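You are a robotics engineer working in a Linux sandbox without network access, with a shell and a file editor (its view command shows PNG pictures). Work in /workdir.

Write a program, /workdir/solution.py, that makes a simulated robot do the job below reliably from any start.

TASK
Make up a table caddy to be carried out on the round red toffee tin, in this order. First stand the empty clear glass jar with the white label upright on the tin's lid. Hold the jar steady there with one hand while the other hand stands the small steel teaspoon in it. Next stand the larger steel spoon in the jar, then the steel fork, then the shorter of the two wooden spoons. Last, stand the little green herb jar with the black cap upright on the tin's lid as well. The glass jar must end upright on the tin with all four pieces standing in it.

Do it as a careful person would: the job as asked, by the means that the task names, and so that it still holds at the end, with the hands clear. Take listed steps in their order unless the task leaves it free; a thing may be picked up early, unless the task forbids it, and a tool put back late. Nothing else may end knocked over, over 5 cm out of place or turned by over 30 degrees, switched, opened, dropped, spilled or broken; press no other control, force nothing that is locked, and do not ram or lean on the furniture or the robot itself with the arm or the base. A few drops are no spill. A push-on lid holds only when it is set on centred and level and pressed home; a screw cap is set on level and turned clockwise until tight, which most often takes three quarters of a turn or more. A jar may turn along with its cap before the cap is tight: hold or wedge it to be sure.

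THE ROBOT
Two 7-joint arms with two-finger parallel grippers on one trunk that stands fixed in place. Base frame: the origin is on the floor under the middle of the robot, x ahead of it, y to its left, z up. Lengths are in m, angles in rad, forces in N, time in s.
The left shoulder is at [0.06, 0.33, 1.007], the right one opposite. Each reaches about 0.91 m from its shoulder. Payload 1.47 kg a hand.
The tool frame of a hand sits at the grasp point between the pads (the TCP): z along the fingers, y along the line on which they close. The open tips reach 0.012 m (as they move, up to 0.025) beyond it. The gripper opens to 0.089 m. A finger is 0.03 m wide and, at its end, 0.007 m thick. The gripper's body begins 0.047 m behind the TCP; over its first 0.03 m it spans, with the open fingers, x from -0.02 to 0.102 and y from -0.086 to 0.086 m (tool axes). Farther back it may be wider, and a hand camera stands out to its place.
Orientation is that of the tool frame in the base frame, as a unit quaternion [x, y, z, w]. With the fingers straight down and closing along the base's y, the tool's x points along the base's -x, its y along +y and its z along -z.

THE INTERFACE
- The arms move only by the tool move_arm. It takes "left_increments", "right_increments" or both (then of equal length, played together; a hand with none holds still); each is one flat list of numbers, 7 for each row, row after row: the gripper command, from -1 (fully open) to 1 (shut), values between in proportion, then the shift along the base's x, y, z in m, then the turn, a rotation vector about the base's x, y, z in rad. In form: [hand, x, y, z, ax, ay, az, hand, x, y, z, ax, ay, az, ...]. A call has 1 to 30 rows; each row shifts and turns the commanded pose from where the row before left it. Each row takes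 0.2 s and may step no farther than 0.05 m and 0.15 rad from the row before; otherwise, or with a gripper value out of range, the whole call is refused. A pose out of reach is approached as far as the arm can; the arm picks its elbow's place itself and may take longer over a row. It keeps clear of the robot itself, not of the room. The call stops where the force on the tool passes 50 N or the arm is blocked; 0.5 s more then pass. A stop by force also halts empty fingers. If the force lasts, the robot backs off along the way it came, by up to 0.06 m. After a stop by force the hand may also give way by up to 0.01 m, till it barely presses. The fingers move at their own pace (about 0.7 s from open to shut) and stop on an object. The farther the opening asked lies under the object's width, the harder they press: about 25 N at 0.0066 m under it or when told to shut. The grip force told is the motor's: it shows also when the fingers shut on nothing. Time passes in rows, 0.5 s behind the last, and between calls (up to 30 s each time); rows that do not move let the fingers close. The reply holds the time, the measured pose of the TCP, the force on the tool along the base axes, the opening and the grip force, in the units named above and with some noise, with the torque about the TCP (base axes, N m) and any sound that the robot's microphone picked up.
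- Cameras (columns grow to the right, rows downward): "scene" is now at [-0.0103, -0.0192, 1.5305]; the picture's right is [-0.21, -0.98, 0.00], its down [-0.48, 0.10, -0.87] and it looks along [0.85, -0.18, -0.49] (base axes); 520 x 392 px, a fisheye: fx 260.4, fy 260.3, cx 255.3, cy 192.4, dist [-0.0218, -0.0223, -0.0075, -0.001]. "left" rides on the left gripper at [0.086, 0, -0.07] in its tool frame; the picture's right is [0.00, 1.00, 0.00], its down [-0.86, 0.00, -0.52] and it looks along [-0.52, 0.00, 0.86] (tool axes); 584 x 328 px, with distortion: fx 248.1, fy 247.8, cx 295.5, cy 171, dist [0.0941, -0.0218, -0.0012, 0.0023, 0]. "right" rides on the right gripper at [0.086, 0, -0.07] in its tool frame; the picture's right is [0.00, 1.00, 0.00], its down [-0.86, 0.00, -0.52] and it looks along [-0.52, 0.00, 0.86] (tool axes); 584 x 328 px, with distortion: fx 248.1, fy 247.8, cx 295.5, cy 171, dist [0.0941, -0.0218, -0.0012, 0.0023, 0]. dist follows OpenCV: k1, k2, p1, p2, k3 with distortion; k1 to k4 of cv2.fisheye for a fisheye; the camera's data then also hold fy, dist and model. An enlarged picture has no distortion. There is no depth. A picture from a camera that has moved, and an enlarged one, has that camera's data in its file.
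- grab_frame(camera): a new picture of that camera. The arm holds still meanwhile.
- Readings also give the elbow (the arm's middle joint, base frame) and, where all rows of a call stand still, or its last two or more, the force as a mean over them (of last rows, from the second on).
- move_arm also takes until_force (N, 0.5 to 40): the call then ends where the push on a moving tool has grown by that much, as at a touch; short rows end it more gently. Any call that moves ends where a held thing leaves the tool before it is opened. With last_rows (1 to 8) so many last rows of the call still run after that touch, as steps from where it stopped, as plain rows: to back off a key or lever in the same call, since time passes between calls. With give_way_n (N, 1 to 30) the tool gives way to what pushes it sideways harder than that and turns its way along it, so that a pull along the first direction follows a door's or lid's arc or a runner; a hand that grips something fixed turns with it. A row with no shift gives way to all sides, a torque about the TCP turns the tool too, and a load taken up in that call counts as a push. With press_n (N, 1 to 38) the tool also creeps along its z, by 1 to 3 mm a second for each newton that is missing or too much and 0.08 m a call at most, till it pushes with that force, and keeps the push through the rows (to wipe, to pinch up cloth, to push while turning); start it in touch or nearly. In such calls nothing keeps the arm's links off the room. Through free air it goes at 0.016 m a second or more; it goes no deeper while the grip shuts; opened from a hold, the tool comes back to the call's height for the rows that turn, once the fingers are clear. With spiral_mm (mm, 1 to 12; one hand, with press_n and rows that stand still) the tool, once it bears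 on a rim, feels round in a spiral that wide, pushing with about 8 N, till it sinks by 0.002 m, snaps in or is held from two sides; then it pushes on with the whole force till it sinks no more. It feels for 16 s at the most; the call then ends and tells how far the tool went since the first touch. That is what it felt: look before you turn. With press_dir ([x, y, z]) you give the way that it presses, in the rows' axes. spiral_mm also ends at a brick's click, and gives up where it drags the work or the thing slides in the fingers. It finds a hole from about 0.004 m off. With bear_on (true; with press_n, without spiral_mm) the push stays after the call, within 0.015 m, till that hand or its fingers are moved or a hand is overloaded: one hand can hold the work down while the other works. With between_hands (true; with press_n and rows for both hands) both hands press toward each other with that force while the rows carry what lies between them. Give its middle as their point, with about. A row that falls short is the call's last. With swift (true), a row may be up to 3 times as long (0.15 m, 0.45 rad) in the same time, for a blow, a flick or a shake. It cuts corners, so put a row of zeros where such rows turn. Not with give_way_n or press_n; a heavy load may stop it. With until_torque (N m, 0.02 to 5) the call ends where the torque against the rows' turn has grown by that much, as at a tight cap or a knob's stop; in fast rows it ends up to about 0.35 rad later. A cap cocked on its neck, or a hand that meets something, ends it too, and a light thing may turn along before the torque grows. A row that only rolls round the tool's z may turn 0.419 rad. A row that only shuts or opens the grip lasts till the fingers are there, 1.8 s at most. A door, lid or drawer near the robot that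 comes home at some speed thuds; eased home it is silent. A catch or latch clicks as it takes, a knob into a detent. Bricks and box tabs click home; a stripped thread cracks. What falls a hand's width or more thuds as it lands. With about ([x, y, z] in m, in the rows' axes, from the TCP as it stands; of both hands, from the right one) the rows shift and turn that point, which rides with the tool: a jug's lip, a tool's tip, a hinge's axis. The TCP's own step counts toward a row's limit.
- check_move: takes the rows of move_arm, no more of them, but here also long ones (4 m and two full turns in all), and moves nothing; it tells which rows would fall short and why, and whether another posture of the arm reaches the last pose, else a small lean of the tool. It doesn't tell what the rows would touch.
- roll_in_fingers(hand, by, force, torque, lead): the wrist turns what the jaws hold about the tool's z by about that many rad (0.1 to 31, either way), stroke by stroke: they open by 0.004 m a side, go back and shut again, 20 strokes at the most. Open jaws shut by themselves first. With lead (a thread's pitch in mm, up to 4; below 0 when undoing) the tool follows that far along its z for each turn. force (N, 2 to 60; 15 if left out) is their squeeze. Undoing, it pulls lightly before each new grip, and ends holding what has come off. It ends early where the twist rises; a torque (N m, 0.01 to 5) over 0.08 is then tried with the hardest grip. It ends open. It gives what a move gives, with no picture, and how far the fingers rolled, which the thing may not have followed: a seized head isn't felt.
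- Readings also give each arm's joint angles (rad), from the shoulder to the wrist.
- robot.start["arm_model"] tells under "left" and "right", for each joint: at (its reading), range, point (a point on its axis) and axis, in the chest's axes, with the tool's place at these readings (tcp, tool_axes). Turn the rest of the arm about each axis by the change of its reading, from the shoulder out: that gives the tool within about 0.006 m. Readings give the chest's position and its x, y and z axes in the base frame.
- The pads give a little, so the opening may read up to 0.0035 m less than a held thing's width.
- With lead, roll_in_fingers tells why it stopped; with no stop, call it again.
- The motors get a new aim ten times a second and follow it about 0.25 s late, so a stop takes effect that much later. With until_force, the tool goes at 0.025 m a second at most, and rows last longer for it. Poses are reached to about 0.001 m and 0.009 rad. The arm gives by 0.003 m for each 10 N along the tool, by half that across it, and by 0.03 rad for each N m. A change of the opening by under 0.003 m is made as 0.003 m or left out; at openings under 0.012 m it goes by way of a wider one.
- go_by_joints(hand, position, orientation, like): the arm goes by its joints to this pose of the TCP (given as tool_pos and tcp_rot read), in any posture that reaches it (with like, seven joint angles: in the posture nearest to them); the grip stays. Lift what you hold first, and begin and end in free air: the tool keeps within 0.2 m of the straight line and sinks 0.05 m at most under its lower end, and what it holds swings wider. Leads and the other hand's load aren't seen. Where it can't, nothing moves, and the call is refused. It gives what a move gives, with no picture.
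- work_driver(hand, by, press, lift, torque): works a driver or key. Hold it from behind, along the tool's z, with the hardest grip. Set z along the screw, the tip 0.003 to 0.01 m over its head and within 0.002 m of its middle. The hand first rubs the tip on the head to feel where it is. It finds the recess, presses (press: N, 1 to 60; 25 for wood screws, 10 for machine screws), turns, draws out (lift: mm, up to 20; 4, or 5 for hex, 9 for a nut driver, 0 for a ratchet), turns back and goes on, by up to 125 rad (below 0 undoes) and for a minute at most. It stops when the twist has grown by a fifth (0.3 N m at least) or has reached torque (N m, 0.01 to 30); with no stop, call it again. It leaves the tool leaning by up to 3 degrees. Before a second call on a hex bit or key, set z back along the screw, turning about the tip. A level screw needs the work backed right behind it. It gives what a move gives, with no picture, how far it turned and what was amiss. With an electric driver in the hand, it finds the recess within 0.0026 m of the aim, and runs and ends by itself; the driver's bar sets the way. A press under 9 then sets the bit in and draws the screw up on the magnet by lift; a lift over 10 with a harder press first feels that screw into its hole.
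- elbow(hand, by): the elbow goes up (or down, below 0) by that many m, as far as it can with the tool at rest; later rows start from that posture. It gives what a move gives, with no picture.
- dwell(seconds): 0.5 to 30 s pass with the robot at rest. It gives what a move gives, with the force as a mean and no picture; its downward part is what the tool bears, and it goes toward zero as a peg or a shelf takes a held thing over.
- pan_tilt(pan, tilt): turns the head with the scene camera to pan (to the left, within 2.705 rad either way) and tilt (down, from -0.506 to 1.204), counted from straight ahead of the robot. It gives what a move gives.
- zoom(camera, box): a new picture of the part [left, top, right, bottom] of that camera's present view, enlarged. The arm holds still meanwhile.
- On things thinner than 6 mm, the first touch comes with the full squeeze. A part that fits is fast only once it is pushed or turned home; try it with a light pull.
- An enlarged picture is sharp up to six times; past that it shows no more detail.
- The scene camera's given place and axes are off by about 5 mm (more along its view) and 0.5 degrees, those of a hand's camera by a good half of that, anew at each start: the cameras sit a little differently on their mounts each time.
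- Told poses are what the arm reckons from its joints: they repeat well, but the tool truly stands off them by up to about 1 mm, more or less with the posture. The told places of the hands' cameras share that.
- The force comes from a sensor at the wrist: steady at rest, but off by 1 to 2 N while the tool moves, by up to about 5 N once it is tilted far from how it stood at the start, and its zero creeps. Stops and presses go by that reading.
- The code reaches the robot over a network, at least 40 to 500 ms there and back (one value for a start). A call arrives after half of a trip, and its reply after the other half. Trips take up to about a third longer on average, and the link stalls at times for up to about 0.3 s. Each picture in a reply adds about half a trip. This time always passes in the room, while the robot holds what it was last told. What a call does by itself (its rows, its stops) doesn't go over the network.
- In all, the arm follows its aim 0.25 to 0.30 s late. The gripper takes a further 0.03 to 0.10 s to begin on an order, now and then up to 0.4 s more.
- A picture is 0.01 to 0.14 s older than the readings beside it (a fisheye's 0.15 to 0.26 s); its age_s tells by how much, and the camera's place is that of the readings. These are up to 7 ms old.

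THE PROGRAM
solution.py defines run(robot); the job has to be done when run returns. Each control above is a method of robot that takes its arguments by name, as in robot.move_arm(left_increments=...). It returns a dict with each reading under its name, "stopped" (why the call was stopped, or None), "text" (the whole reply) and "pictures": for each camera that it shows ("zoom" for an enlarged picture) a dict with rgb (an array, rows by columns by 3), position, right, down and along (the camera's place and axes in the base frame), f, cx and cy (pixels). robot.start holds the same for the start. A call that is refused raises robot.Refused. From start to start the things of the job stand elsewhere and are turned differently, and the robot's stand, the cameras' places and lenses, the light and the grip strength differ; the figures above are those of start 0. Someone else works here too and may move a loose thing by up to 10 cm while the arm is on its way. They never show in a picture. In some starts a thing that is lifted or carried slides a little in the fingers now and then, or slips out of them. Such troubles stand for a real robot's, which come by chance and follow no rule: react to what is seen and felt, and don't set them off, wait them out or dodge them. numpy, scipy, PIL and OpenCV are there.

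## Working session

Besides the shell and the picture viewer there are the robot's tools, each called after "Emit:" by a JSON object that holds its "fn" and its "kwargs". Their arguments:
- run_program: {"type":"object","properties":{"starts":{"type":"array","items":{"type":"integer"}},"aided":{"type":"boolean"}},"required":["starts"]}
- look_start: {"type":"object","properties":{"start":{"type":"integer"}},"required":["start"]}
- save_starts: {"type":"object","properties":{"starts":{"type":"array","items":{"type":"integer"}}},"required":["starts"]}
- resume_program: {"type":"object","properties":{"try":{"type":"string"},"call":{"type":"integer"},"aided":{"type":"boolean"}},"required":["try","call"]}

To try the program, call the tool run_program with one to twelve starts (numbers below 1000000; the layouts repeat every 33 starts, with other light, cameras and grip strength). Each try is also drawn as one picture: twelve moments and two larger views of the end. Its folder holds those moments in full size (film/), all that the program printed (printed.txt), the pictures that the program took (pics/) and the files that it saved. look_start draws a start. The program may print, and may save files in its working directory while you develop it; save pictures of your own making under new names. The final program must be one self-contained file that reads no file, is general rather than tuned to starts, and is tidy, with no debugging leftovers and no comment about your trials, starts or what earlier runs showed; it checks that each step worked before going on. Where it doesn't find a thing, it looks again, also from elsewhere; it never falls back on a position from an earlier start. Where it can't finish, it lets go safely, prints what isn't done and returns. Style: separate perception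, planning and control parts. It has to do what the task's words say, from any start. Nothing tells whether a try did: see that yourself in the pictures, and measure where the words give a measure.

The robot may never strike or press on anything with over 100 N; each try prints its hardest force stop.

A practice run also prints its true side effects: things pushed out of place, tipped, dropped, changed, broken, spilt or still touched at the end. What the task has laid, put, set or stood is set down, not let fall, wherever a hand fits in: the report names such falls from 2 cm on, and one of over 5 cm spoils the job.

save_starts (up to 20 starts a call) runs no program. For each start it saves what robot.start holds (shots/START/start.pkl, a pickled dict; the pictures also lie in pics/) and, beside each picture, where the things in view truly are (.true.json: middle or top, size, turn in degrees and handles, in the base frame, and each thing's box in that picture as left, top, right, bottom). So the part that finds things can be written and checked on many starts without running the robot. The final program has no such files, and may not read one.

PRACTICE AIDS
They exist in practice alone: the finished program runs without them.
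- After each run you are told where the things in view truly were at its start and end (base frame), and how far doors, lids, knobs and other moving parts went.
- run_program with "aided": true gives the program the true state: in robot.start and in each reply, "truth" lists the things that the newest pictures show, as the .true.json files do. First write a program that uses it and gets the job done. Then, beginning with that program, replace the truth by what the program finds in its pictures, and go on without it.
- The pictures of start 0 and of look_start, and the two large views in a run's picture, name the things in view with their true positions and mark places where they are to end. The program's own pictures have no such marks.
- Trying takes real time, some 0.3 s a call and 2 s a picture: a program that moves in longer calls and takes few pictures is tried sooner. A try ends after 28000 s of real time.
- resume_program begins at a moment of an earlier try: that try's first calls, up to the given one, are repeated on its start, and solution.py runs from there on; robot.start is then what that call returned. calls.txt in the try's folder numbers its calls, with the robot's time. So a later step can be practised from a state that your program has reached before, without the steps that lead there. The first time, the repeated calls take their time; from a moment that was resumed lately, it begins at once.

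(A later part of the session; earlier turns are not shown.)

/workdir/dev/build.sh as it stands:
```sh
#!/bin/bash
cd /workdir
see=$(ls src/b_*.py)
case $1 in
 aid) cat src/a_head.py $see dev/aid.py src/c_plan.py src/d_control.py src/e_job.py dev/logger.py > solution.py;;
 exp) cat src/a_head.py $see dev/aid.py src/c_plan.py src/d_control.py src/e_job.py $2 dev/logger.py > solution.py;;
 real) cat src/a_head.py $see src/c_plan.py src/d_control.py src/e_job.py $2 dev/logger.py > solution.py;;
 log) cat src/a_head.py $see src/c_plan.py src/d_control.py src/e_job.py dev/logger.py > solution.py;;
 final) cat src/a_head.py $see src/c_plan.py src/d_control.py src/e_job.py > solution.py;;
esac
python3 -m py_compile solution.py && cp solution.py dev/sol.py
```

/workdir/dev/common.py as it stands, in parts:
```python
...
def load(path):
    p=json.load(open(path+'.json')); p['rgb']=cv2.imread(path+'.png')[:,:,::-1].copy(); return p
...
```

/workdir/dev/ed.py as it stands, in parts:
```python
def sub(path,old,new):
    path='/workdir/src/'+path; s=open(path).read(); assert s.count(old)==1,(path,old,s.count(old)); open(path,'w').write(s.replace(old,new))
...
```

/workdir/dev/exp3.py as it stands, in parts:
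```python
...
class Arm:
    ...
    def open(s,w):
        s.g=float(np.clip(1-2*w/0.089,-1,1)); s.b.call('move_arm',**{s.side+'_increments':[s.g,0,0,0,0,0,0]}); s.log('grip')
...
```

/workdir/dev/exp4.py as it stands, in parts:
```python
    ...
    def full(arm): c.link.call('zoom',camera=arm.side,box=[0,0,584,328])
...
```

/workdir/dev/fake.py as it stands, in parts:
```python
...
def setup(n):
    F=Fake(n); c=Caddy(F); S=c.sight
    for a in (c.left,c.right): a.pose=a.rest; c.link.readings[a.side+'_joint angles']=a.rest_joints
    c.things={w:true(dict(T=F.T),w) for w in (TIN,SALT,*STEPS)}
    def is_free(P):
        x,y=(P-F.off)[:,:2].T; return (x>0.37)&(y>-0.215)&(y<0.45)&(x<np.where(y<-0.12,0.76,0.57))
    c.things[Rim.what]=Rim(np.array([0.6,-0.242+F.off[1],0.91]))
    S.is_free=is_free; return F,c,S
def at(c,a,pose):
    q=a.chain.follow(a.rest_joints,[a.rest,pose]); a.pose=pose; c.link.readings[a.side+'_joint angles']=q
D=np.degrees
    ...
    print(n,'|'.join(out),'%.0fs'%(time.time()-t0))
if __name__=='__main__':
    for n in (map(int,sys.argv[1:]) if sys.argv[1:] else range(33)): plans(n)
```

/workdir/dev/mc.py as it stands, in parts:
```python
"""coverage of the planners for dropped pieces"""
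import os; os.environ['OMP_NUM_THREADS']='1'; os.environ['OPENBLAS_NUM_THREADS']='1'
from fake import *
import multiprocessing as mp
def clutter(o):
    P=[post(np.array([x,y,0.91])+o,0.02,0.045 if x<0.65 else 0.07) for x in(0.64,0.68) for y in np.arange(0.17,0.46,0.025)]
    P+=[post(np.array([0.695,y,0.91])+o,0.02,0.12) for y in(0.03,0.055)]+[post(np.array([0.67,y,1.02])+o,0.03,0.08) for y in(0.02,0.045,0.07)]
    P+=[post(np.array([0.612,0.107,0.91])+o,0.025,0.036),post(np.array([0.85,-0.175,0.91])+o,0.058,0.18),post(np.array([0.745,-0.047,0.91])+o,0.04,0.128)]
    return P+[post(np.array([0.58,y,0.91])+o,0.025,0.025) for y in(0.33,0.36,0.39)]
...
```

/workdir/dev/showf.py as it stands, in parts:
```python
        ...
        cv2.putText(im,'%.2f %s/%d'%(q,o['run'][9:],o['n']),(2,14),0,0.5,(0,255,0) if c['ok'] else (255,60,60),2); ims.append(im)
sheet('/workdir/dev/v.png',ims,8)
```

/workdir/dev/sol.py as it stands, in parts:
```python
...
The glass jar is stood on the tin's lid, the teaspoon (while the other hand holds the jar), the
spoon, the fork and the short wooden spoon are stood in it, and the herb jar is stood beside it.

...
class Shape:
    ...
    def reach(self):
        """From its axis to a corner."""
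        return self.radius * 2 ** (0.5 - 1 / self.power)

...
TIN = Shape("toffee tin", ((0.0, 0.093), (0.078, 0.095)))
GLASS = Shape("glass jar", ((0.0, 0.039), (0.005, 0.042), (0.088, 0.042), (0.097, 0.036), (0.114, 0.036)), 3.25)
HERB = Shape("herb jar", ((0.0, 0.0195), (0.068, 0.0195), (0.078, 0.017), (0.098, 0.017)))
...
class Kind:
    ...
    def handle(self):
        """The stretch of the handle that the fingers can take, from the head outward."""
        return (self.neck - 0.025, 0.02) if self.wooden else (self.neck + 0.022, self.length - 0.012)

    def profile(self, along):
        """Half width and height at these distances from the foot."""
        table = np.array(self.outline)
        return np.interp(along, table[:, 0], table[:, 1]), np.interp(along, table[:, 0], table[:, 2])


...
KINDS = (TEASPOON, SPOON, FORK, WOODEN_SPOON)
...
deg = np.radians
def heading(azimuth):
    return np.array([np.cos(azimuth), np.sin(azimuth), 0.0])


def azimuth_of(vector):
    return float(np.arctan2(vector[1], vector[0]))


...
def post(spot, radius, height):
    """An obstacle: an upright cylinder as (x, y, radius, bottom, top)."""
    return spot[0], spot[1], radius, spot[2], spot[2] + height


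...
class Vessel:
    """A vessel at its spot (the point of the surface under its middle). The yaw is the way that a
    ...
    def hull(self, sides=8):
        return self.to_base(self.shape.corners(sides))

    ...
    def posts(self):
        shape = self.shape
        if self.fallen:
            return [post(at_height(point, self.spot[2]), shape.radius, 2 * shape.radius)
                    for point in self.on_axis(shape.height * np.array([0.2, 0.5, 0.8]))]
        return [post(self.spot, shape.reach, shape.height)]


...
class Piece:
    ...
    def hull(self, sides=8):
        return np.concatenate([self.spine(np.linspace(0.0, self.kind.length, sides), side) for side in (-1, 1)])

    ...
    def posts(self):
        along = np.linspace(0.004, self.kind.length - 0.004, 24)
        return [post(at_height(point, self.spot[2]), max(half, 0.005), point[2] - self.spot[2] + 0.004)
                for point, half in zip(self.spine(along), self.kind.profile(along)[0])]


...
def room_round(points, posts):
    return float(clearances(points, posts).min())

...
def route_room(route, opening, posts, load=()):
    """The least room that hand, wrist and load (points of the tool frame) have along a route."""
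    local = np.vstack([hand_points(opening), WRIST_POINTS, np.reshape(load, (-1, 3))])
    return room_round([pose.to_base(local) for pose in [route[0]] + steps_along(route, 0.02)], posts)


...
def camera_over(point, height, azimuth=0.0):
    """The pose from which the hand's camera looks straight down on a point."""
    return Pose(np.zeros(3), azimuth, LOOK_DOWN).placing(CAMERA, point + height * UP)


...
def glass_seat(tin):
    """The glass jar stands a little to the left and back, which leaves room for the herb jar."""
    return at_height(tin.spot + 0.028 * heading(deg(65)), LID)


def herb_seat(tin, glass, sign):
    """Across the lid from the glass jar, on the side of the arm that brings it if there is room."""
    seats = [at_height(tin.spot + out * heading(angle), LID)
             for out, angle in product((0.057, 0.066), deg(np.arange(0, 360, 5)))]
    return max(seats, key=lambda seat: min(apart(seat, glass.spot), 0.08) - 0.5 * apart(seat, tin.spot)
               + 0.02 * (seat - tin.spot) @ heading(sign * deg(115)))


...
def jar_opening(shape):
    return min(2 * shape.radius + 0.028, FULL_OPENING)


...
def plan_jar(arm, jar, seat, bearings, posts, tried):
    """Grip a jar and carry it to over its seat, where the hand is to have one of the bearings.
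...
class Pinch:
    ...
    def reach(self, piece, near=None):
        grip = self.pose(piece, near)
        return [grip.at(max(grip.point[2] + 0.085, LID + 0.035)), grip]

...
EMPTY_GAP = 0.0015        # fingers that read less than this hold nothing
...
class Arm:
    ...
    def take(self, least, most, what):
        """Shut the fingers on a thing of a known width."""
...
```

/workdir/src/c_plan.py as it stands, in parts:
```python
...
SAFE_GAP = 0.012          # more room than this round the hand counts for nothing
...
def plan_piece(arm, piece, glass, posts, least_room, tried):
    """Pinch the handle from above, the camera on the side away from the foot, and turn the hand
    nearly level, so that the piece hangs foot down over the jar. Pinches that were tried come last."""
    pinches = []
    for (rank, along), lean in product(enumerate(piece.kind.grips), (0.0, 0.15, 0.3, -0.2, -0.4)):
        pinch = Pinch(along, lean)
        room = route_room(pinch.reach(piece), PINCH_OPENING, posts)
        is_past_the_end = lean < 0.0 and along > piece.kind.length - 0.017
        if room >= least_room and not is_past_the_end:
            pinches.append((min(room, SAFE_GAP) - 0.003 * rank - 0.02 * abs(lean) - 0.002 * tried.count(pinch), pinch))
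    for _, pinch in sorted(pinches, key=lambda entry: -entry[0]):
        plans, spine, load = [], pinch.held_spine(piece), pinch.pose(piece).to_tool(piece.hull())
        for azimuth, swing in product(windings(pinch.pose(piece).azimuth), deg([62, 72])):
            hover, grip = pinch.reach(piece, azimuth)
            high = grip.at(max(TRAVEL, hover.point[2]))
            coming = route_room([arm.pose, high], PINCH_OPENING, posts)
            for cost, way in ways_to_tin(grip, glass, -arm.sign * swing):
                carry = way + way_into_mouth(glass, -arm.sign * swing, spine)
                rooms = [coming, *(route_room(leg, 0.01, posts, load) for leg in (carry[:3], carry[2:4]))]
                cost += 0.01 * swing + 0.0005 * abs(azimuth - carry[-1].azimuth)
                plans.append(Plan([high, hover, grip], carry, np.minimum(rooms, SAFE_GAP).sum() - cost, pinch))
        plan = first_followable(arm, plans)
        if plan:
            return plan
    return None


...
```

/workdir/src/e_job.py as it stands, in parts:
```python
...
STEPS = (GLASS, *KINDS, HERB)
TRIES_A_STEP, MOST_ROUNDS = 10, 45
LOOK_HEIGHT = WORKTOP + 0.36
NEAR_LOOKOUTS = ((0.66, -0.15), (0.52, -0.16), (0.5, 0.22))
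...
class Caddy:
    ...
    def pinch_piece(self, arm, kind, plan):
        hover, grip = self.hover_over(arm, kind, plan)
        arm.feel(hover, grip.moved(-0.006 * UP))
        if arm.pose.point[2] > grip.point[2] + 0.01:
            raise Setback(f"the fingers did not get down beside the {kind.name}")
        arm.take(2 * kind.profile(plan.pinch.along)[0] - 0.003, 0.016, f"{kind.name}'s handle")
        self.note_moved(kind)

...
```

```bash
cd /workdir/dev; python3 - <<'E'
import pickle
R=pickle.load(open('/tmp/pinches.pkl','rb'))
for k in ('spoon','fork','short wooden spoon'):
    r=[x for x in R if x[0]==k and not x[12]]; print(k,sorted(round(x[9],1) for x in r)[:6],'neg lean',[(x[1],round(x[6]),round(x[9],1)) for x in R if x[0]==k and x[6]<-5])
from ed import *
sub('e_job.py','''        arm.take(2 * kind.profile(plan.pinch.along)[0] - 0.003, 0.016, f"{kind.name}'s handle")''','''        arm.take(EMPTY_GAP, WIDEST_HANDLE, f"{kind.name}'s handle")''')
sub('e_job.py','''TRIES_A_STEP, MOST_ROUNDS = 10, 45
''','''TRIES_A_STEP, MOST_ROUNDS = 14, 55
WIDEST_HANDLE = 0.016     # a flat handle may also roll onto its edge in the fingers, and holds as well so
''')
sub('c_plan.py','''    nearly level, so that the piece hangs foot down over the jar. Pinches that were tried come last."""''','''    nearly level, so that the piece hangs foot down over the jar. Pinches that were tried come late,
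    and so do those with the hand leaning back, whose finger tips barely get below a low handle."""''')
sub('c_plan.py','''            pinches.append((min(room, SAFE_GAP) - 0.003 * rank - 0.02 * abs(lean) - 0.002 * tried.count(pinch), pinch))''','''            cost = 0.003 * rank + max(0.02 * lean, -0.06 * lean) + 0.002 * tried.count(pinch)
            pinches.append((min(room, SAFE_GAP) - cost, pinch))''')
E
./build.sh log; python3 lg.py 025_start230 22 48 "glass jar" | cut -c1-170; python3 lg.py 025_start230 62 70; python3 lg.py 025_start230 82 89
```

```text
spoon [6.9, 10.3, 10.4, 10.8, 11.0, 11.1] neg lean []
fork [9.6, 9.9, 9.9, 9.9, 9.9, 9.9] neg lean [('021_start163', -12, 10.5)]
short wooden spoon [9.1, 9.1, 9.1, 9.1, 9.1, 9.2] neg lean []
22 move_a park<go_over t67 L(0.329 0.421 1.150|   0 17) g88.8 F[0, 0, 0]
23 move_a go<go_over t70 R(0.707 -0.192 1.167|   0 31) g88.8 F[-1, 0, 2]
24 zoom zoom<hand_view [glass [0.745, -0.192, 0.967] 41]
25 move_a go<grip_jar t73 R(0.740 -0.198 1.115|  42 72) g88.8 F[-3, 2, 2]
26 move_a go<creep t77 R(0.739 -0.196 1.054|  42 72) g88.8 F[-3, 2, 3]
27 zoom zoom<hand_view [glass [0.745, -0.192, 0.967] 41]
28 move_a go<creep t82 R(0.739 -0.197 0.967|  42 72) g88.8 F[-3, 2, 3]
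29 move_a set_openi<take t83 R(0.739 -0.197 0.967|  42 72) g83.3 F[-3, 2, 3]
30 move_a go<stand_jar t86 R(0.740 -0.197 1.062|  42 72) g0.0 F[-3, 2, 2] STOP stopped in row 5 (right hand
31 move_a park<clear_han t87 R(0.740 -0.196 1.115|  42 72) g0.0 F[-3, 2, 2]
32 move_a park<clear_han t91 R(0.329 -0.421 1.150|  -0 17) g0.0 F[-1, 0, 1]
33 go_by_ park<clear_han t92 R(0.330 -0.420 1.150|   0 17) g0.0 F[-1, 0, 1]
34 zoom zoom<close_up [glass [0.75, -0.19, 0.967] 40]
35 zoom zoom<close_up [glass [0.75, -0.19, 0.967] 40]
36 zoom zoom<close_up [glass [0.75, -0.19, 0.967] 40]
37 move_a set_openi<go_over t95 R(0.330 -0.420 1.150|   0 17) g88.8 F[-1, 0, 1]
38 move_a go<go_over t99 R(0.707 -0.191 1.165|  -0 31) g88.8 F[-1, 0, 2]
39 zoom zoom<hand_view [glass [0.75, -0.19, 0.967] 40]
40 move_a go<go_over t103 R(0.707 -0.192 1.167|   0 31) g88.8 F[-1, 0, 2]
41 zoom zoom<hand_view [glass [0.75, -0.19, 0.967] 40]
42 move_a go<grip_jar t106 R(0.744 -0.196 1.115|  39 72) g88.8 F[-3, 2, 3]
43 move_a go<creep t109 R(0.744 -0.194 1.053|  40 72) g88.8 F[-3, 2, 2]
44 zoom zoom<hand_view [glass [0.75, -0.19, 0.967] 40]
45 move_a go<creep t113 R(0.744 -0.195 0.967|  40 72) g88.8 F[-3, 2, 2]
46 move_a set_openi<take t115 R(0.744 -0.195 0.967|  40 72) g83.3 F[-2, 2, 2]
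47 move_a go<stand_jar t117 R(0.744 -0.195 1.085|  40 72) g83.3 F[-3, 2, 0]
62 move_a set_openi<hover_ove t152 R(0.331 -0.419 1.149|   0 17) g29.7 F[-1, 0, 1]
63 move_a go<hover_ove t156 R(0.591 -0.180 1.115| -90  0) g29.7 F[0, 0, 0]
64 move_a go<creep t161 R(0.591 -0.181 1.023| -90 -0) g29.7 F[0, 0, 0]
65 zoom zoom<hand_view
66 move_a set_openi<press_on_ t163 R(0.591 -0.181 1.023| -90 -0) g0.0 F[0, 0, 0]
67 move_a feel<press_on_ t168 R(0.584 -0.180 0.935| -89 -0) g0.0 F[0, 0, 0] STOP stopped in row 6 (right hand
68 move_a slide_int<stand_pie t171 R(0.669 -0.181 0.935| -89 -0) g0.0 F[-2, 0, 3]
69 move_a park<clear_han t174 R(0.670 -0.180 1.104| -89 -0) g0.0 F[0, 0, 0]
82 move_a go<hover_ove t220 R(0.642 -0.147 1.115| -95  0) g30.4 F[0, 0, 0]
83 move_a go<creep t225 R(0.642 -0.146 1.022| -96  0) g30.4 F[0, 0, 0]
84 zoom zoom<hand_view
85 move_a set_openi<press_on_ t226 R(0.642 -0.146 1.022| -96  0) g0.0 F[0, 0, 0]
86 move_a feel<press_on_ t231 R(0.644 -0.149 0.942| -91  0) g0.0 F[0, 1, 1] STOP stopped in row 6 (right hand
87 move_a slide_int<stand_pie t233 R(0.690 -0.165 0.942| -91 -0) g0.0 F[-3, 1, 5]
88 move_a park<clear_han t235 R(0.691 -0.168 1.060| -91 -0) g0.0 F[0, 0, 0]
```

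Emit:
{"fn": "run_program", "kwargs": {"starts": [230,240,213], "aided": true}}

```text
start 230: the program ran to its end; ended at 500 s after 206 calls; force stops 0; side effects: none; picture: runs/026_start230/film.png
truly, at the start (base frame, m): glass jar middle [0.745, -0.192, 0.967], turned 41.0 degrees; tin of toffees middle [0.53, -0.03, 0.949], turned -90.0 degrees; teaspoon middle [0.58, -0.18, 0.917], turned 0.0 degrees; glass jar top [0.745, -0.192, 0.914], turned 41.0 degrees; spoon middle [0.508, 0.255, 0.919], turned -92.0 degrees; fork middle [0.57, 0.2, 0.921], turned -90.0 degrees; short wooden spoon middle [0.44, 0.2, 0.916], turned 0.0 degrees; spice jar middle [0.471, -0.183, 0.959], turned 95.0 degrees; blender plug middle [0.662, 0.107, 0.927], turned -58.0 degrees; scouring sponge middle [0.63, 0.36, 0.924]
truly, at the end (base frame, m): glass jar middle [0.545, -0.004, 1.045], turned 25.0 degrees; tin of toffees middle [0.53, -0.03, 0.949], turned -90.0 degrees; teaspoon middle [0.544, -0.006, 1.053], turned -166.0 degrees; glass jar top [0.545, -0.004, 0.992], turned 25.0 degrees; spoon middle [0.568, -0.017, 1.08], turned 123.0 degrees; fork middle [0.553, -0.016, 1.077], turned 124.0 degrees; short wooden spoon middle [0.535, -0.034, 1.105], turned 27.0 degrees; spice jar middle [0.508, -0.072, 1.037], turned 94.0 degrees; front left ring knob middle [0.414, -0.402, 0.812], turned to 0.0 degrees (shut 0.0, open 180.0); front right ring knob middle [0.414, -0.474, 0.812], turned to 0.0 degrees (shut 0.0, open 180.0); rear left ring knob middle [0.414, -0.546, 0.812], turned to 0.0 degrees (shut 0.0, open 180.0); scouring sponge middle [0.63, 0.36, 0.924]; rear right ring knob middle [0.414, -0.618, 0.812], turned to 0.0 degrees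 (shut 0.0, open 180.0); apricot middle [0.693, 0.366, 0.949], turned -90.0 degrees; tomato middle [0.704, 0.324, 0.954], turned 110.0 degrees; tomato middle [0.72, 0.407, 0.955], turned 160.0 degrees
truly, parts that move: front left ring knob turns from 0 (shut) to 180 (open) degrees: 0 at the start, 0 to 0 on the way, 0 at the end; front right ring knob turns from 0 (shut) to 180 (open) degrees: 0 at the start, 0 to 0 on the way, 0 at the end; rear left ring knob turns from 0 (shut) to 180 (open) degrees: 0 at the start, 0 to 0 on the way, 0 at the end; rear right ring knob turns from 0 (shut) to 180 (open) degrees: 0 at the start, 0 to 0 on the way, 0 at the end; oven heat knob turns from 0 (shut) to 220 (open) degrees: 0 at the start, 0 to 0 on the way, 0 at the end; blender button slides from 0 (shut) to 2 (open) mm: -0 at the start, -0 to -0 on the way, -0 at the end; utensil drawer slides from 0 (shut) to 370 (open) mm: 0 at the start, 0 to 0 on the way, 0 at the end; cutlery drawer slides from 0 (shut) to 370 (open) mm: 0 at the start, 0 to 0 on the way, 0 at the end
Setback: the right hand lost its load.
The caddy is made up.

start 240: the program ran to its end; ended at 361 s after 140 calls; force stops 0; side effects: none; picture: runs/026_start240/film.png
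truly, at the start (base frame, m): glass jar middle [0.643, -0.187, 0.967], turned 103.0 degrees; tin of toffees middle [0.471, -0.049, 0.949], turned -91.0 degrees; teaspoon middle [0.48, -0.18, 0.917], turned 0.0 degrees; glass jar top [0.643, -0.187, 0.914], turned 103.0 degrees; spoon middle [0.405, 0.19, 0.919], turned -90.0 degrees; fork middle [0.47, 0.2, 0.921], turned -90.0 degrees; short wooden spoon middle [0.34, 0.2, 0.916], turned 0.0 degrees; spice jar middle [0.349, -0.203, 0.959], turned 148.0 degrees; salt lid middle [0.628, -0.062, 1.048], turned -142.0 degrees; salt canister middle [0.628, -0.062, 0.981], turned -142.0 degrees; blender plug middle [0.562, 0.107, 0.927], turned -58.0 degrees; front left ring knob middle [0.314, -0.402, 0.812], turned to 0.0 degrees (shut 0.0, open 180.0); tomato middle [0.707, 0.19, 1.12], turned 61.0 degrees
truly, at the end (base frame, m): glass jar middle [0.682, -0.152, 0.967], turned 103.0 degrees; tin of toffees middle [0.471, -0.049, 0.949], turned -91.0 degrees; teaspoon middle [0.48, -0.18, 0.917], turned 0.0 degrees; glass jar top [0.682, -0.152, 0.914], turned 103.0 degrees; spoon middle [0.405, 0.19, 0.919], turned -90.0 degrees; fork middle [0.47, 0.2, 0.921], turned -90.0 degrees; short wooden spoon middle [0.34, 0.2, 0.916], turned 0.0 degrees; spice jar middle [0.349, -0.203, 0.959], turned 148.0 degrees; scouring sponge middle [0.53, 0.36, 0.924]; apricot middle [0.593, 0.366, 0.949], turned -90.0 degrees; front left ring knob middle [0.314, -0.402, 0.812], turned to 0.0 degrees (shut 0.0, open 180.0); front right ring knob middle [0.314, -0.474, 0.812], turned to 0.0 degrees (shut 0.0, open 180.0); tomato middle [0.62, 0.408, 0.955], turned 160.0 degrees; tomato middle [0.604, 0.324, 0.954], turned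 110.0 degrees; rear left ring knob middle [0.314, -0.546, 0.812], turned to 0.0 degrees (shut 0.0, open 180.0); rear right ring knob middle [0.314, -0.618, 0.812], turned to 0.0 degrees (shut 0.0, open 180.0)
truly, parts that move: front left ring knob turns from 0 (shut) to 180 (open) degrees: 0 at the start, 0 to 0 on the way, 0 at the end; front right ring knob turns from 0 (shut) to 180 (open) degrees: 0 at the start, 0 to 0 on the way, 0 at the end; rear left ring knob turns from 0 (shut) to 180 (open) degrees: 0 at the start, 0 to 0 on the way, 0 at the end; rear right ring knob turns from 0 (shut) to 180 (open) degrees: 0 at the start, 0 to 0 on the way, 0 at the end; blender button slides from 0 (shut) to 2 (open) mm: -0 at the start, -0 to -0 on the way, -0 at the end
Setback: the glass jar is not where it was seen.
Setback: there is no way to the glass jar.
Setback: there is no way to the glass jar.
Setback: there is no way to the glass jar.
Setback: there is no way to the glass jar.
Setback: there is no way to the glass jar.
Setback: there is no way to the glass jar.
Setback: there is no way to the glass jar.
Setback: there is no way to the glass jar.
Setback: there is no way to the glass jar.
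Setback: there is no way to the glass jar.
Setback: there is no way to the glass jar.
Setback: there is no way to the glass jar.
Setback: there is no way to the glass jar.
Not in place: glass jar, teaspoon, spoon, fork, short wooden spoon, herb jar.

start 213: the program ran to its end; ended at 420 s after 190 calls; force stops 0; side effects: none; picture: runs/026_start213/film.png
truly, at the start (base frame, m): glass jar middle [0.7, -0.17, 0.967], turned -170.0 degrees; tin of toffees middle [0.48, -0.03, 0.949], turned -90.0 degrees; teaspoon middle [0.565, -0.199, 0.917], turned -157.0 degrees; glass jar top [0.7, -0.17, 0.914], turned -170.0 degrees; spoon middle [0.457, 0.174, 0.919], turned 99.0 degrees; fork middle [0.52, 0.2, 0.921], turned -90.0 degrees; short wooden spoon middle [0.39, 0.2, 0.916], turned 0.0 degrees; spice jar middle [0.441, -0.208, 0.959], turned -98.0 degrees; salt lid middle [0.678, -0.062, 1.048], turned -142.0 degrees; salt canister middle [0.678, -0.062, 0.981], turned -142.0 degrees; blender plug middle [0.612, 0.107, 0.927], turned -58.0 degrees
truly, at the end (base frame, m): glass jar middle [0.502, -0.005, 1.045], turned -171.0 degrees; tin of toffees middle [0.48, -0.03, 0.949], turned -90.0 degrees; teaspoon middle [0.511, -0.022, 1.055], turned -145.0 degrees; glass jar top [0.502, -0.005, 0.992], turned -171.0 degrees; spoon middle [0.513, -0.026, 1.077], turned 162.0 degrees; fork middle [0.503, -0.019, 1.077], turned 106.0 degrees; short wooden spoon middle [0.516, -0.027, 1.105], turned 26.0 degrees; spice jar middle [0.457, -0.08, 1.037], turned -99.0 degrees; front left ring knob middle [0.364, -0.402, 0.812], turned to 0.0 degrees (shut 0.0, open 180.0); front right ring knob middle [0.364, -0.474, 0.812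], turned to 0.0 degrees (shut 0.0, open 180.0); scouring sponge middle [0.58, 0.36, 0.924]; rear left ring knob middle [0.364, -0.546, 0.812], turned to 0.0 degrees (shut 0.0, open 180.0); apricot middle [0.643, 0.366, 0.949], turned -90.0 degrees; tomato middle [0.654, 0.324, 0.954], turned 110.0 degrees; rear right ring knob middle [0.364, -0.618, 0.812], turned to 0.0 degrees (shut 0.0, open 180.0); tomato middle [0.67, 0.407, 0.955], turned 160.0 degrees
truly, parts that move: cutlery drawer slides from 0 (shut) to 370 (open) mm: 0 at the start, 0 to 0 on the way, 0 at the end; front left ring knob turns from 0 (shut) to 180 (open) degrees: 0 at the start, 0 to 0 on the way, 0 at the end; front right ring knob turns from 0 (shut) to 180 (open) degrees: 0 at the start, 0 to 0 on the way, 0 at the end; rear left ring knob turns from 0 (shut) to 180 (open) degrees: 0 at the start, 0 to 0 on the way, 0 at the end; rear right ring knob turns from 0 (shut) to 180 (open) degrees: 0 at the start, 0 to 0 on the way, 0 at the end; blender button slides from 0 (shut) to 2 (open) mm: -0 at the start, -0 to -0 on the way, -0 at the end; utensil drawer slides from 0 (shut) to 370 (open) mm: 0 at the start, 0 to 0 on the way, 0 at the end
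Setback: the glass jar has moved.
The caddy is made up.
```

```bash
cd /workdir/dev; cat /tmp/mv.py | head -30; cat > mcj.py <<'E'
"""coverage of the jar planner for jars that have been moved"""
import os; os.environ['OMP_NUM_THREADS']='1'; os.environ['OPENBLAS_NUM_THREADS']='1'
from fake import *
from mc import clutter
import multiprocessing as mp
def unknown(o): return clutter(o)+[post(np.array([0.81,-0.146,0.91])+o+t*heading(deg(-114)),0.008,0.3) for t in np.linspace(-0.034,0.034,7)]
def case(i,shape):
    rng=np.random.default_rng(i); n=int(rng.integers(33)); F,c,S=setup(n); T=c.things; o=F.off; U=unknown(o); R=c.right
    if shape is HERB:
        T[GLASS]=Vessel(GLASS,glass_seat(T[TIN]),0.0)
        for j in KINDS: del T[j]; c.in_jar.append(j)
    base=T[shape]
    while True:
        j=replace(base,spot=base.spot+rng.uniform(0.03,0.1)*heading(rng.uniform(0,6.28)),yaw=base.yaw+rng.normal(0,0.3))
        if room_round(j.hull(16),c.posts(shape)+U)>0.002 and j.spot[0]-o[0]>0.365: break
    T[shape]=j; at(c,R,camera_over(j.spot,0.36) if shape is GLASS else R.rest)
    if shape is GLASS: seat=glass_seat(T[TIN]); B=deg([0,12,24,85,100])
    else: seat=herb_seat(T[TIN],T[GLASS],-1); B=azimuth_of(T[GLASS].spot-seat)+deg([0,15,-15])
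    return n,c,j,seat,B,U,o
def one(a):
    i,shape=a[0],{'g':GLASS,'h':HERB}[a[1]]; n,c,j,seat,B,U,o=case(i,shape); R=c.right; t0=time.time()
    p=plan_jar(R,j,seat,B,c.posts(shape),[])
    if p is None: at(c,R,R.rest); p=plan_jar(R,j,seat,B,c.posts(shape),[])
    if p is None: return i,n,j.spot-o,j.yaw,None,None,time.time()-t0
    g=p.reach[-1]
    return i,n,j.spot-o,j.yaw,(D(g.azimuth),D(g.lean),D(p.carry[-1].azimuth)),(route_room(p.reach,jar_opening(shape),c.posts(shape)),route_room(p.reach+p.carry,jar_opening(shape),U)),time.time()-t0
if __name__=='__main__':
    with mp.Pool(2) as P: O=P.map(one,[(i,sys.argv[1]) for i in range(int(sys.argv[2]))],4)
    pickle.dump(O,open('/tmp/mcj.pkl','wb'))
    print('none',sum(o[4] is None for o in O),'unknown hit',sum(o[4] is not None and o[5][1]<0 for o in O),'tight',sum(o[4] is not None and o[5][0]<0.004 for o in O),'of',len(O),'time',np.round(np.percentile([o[6] for o in O],[50,100]),1))
    im=np.full((1000,900,3),255,np.uint8); px=lambda p:(int(300-p[1]*1600),int(1500-p[0]*1600))
    for u in unknown(np.zeros(3))+[post([0.678,-0.062,0],0.034,0),post([0.48,-0.03,0],0.095,0)]: cv2.circle(im,px(u),int(u[2]*1600),(200,200,200),-1)
    cv2.line(im,px((0.345,-1)),px((0.345,1)),(0,0,0)); cv2.line(im,px((0,-0.241)),px((1,-0.241)),(0,0,0))
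    for o in O:
        col=(0,0,255) if o[4] is None else (255,100,0) if o[5][1]<0 else (0,170,0); a=o[3]%(np.pi/2) if o[4] is None else deg(o[4][0])
        cv2.line(im,px(o[2]),px(o[2]-0.012*heading(a)),col,1,cv2.LINE_AA); cv2.circle(im,px(o[2]),3,col,-1)
        if col!=(0,170,0): cv2.putText(im,str(o[0]),px(o[2]),0,0.4,col)
    cv2.imwrite('/workdir/dev/v.png',im[:700] if sys.argv[1]=='g' else im[400:])
E
sed -i 's/^import multiprocessing as mp$/import multiprocessing as mp,pickle/' mcj.py; ./build.sh final; time python3 mcj.py h 120; time python3 mcj.py g 200
```

```text
"""all true moves of things between pictures while not in the fingers, and stops"""
import sys; sys.path.insert(0,'/workdir/dev')
from lg import *
NM=['teaspoon','spoon','fork','short wooden spoon','glass jar','spice jar','tin of toffees','salt canister']
for d in sorted(sum([glob.glob(f'/workdir/runs/{p}*') for p in sys.argv[1:]],[])):
    run=d.split('/')[-1]; L=log(run); T={}; print(run)
    for e in L:
        F=[f for f in fn(e) if f not in('f','call','send','run_rows','move','go','zoom','close_up')]
        if e.get('stopped') and 'as much as' not in e['stopped']: print('  ',e['n'],F[0],'STOP',e['stopped'][:70],pose(e,'left' if 'left_increments' in e['args'] else 'right'))
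        if not e['pics']: continue
        for t in e.get('truth',[]):
            if 'centre' in t and t['name'] in NM:
                o=T.get(t['name']); T[t['name']]=t
                if o and np.linalg.norm(np.subtract(o['centre'],t['centre']))>0.012 and not(t['foot_top_z'][0]>0.93 and t['name'] in NM[:4]):
                    print('  ',e['n'],F[:2],t['name'],np.round(o['centre'],3).tolist(),'->',np.round(t['centre'],3).tolist(),round(t['yaw']))
none 0 unknown hit 0 tight 0 of 120 time [0.3 0.7]
none 17 unknown hit 20 tight 10 of 200 time [0.8 9.8]
real	0m28.268s
user	0m51.964s
sys	0m2.111s

real	2m38.044s
user	4m9.587s
sys	1m0.117s
```

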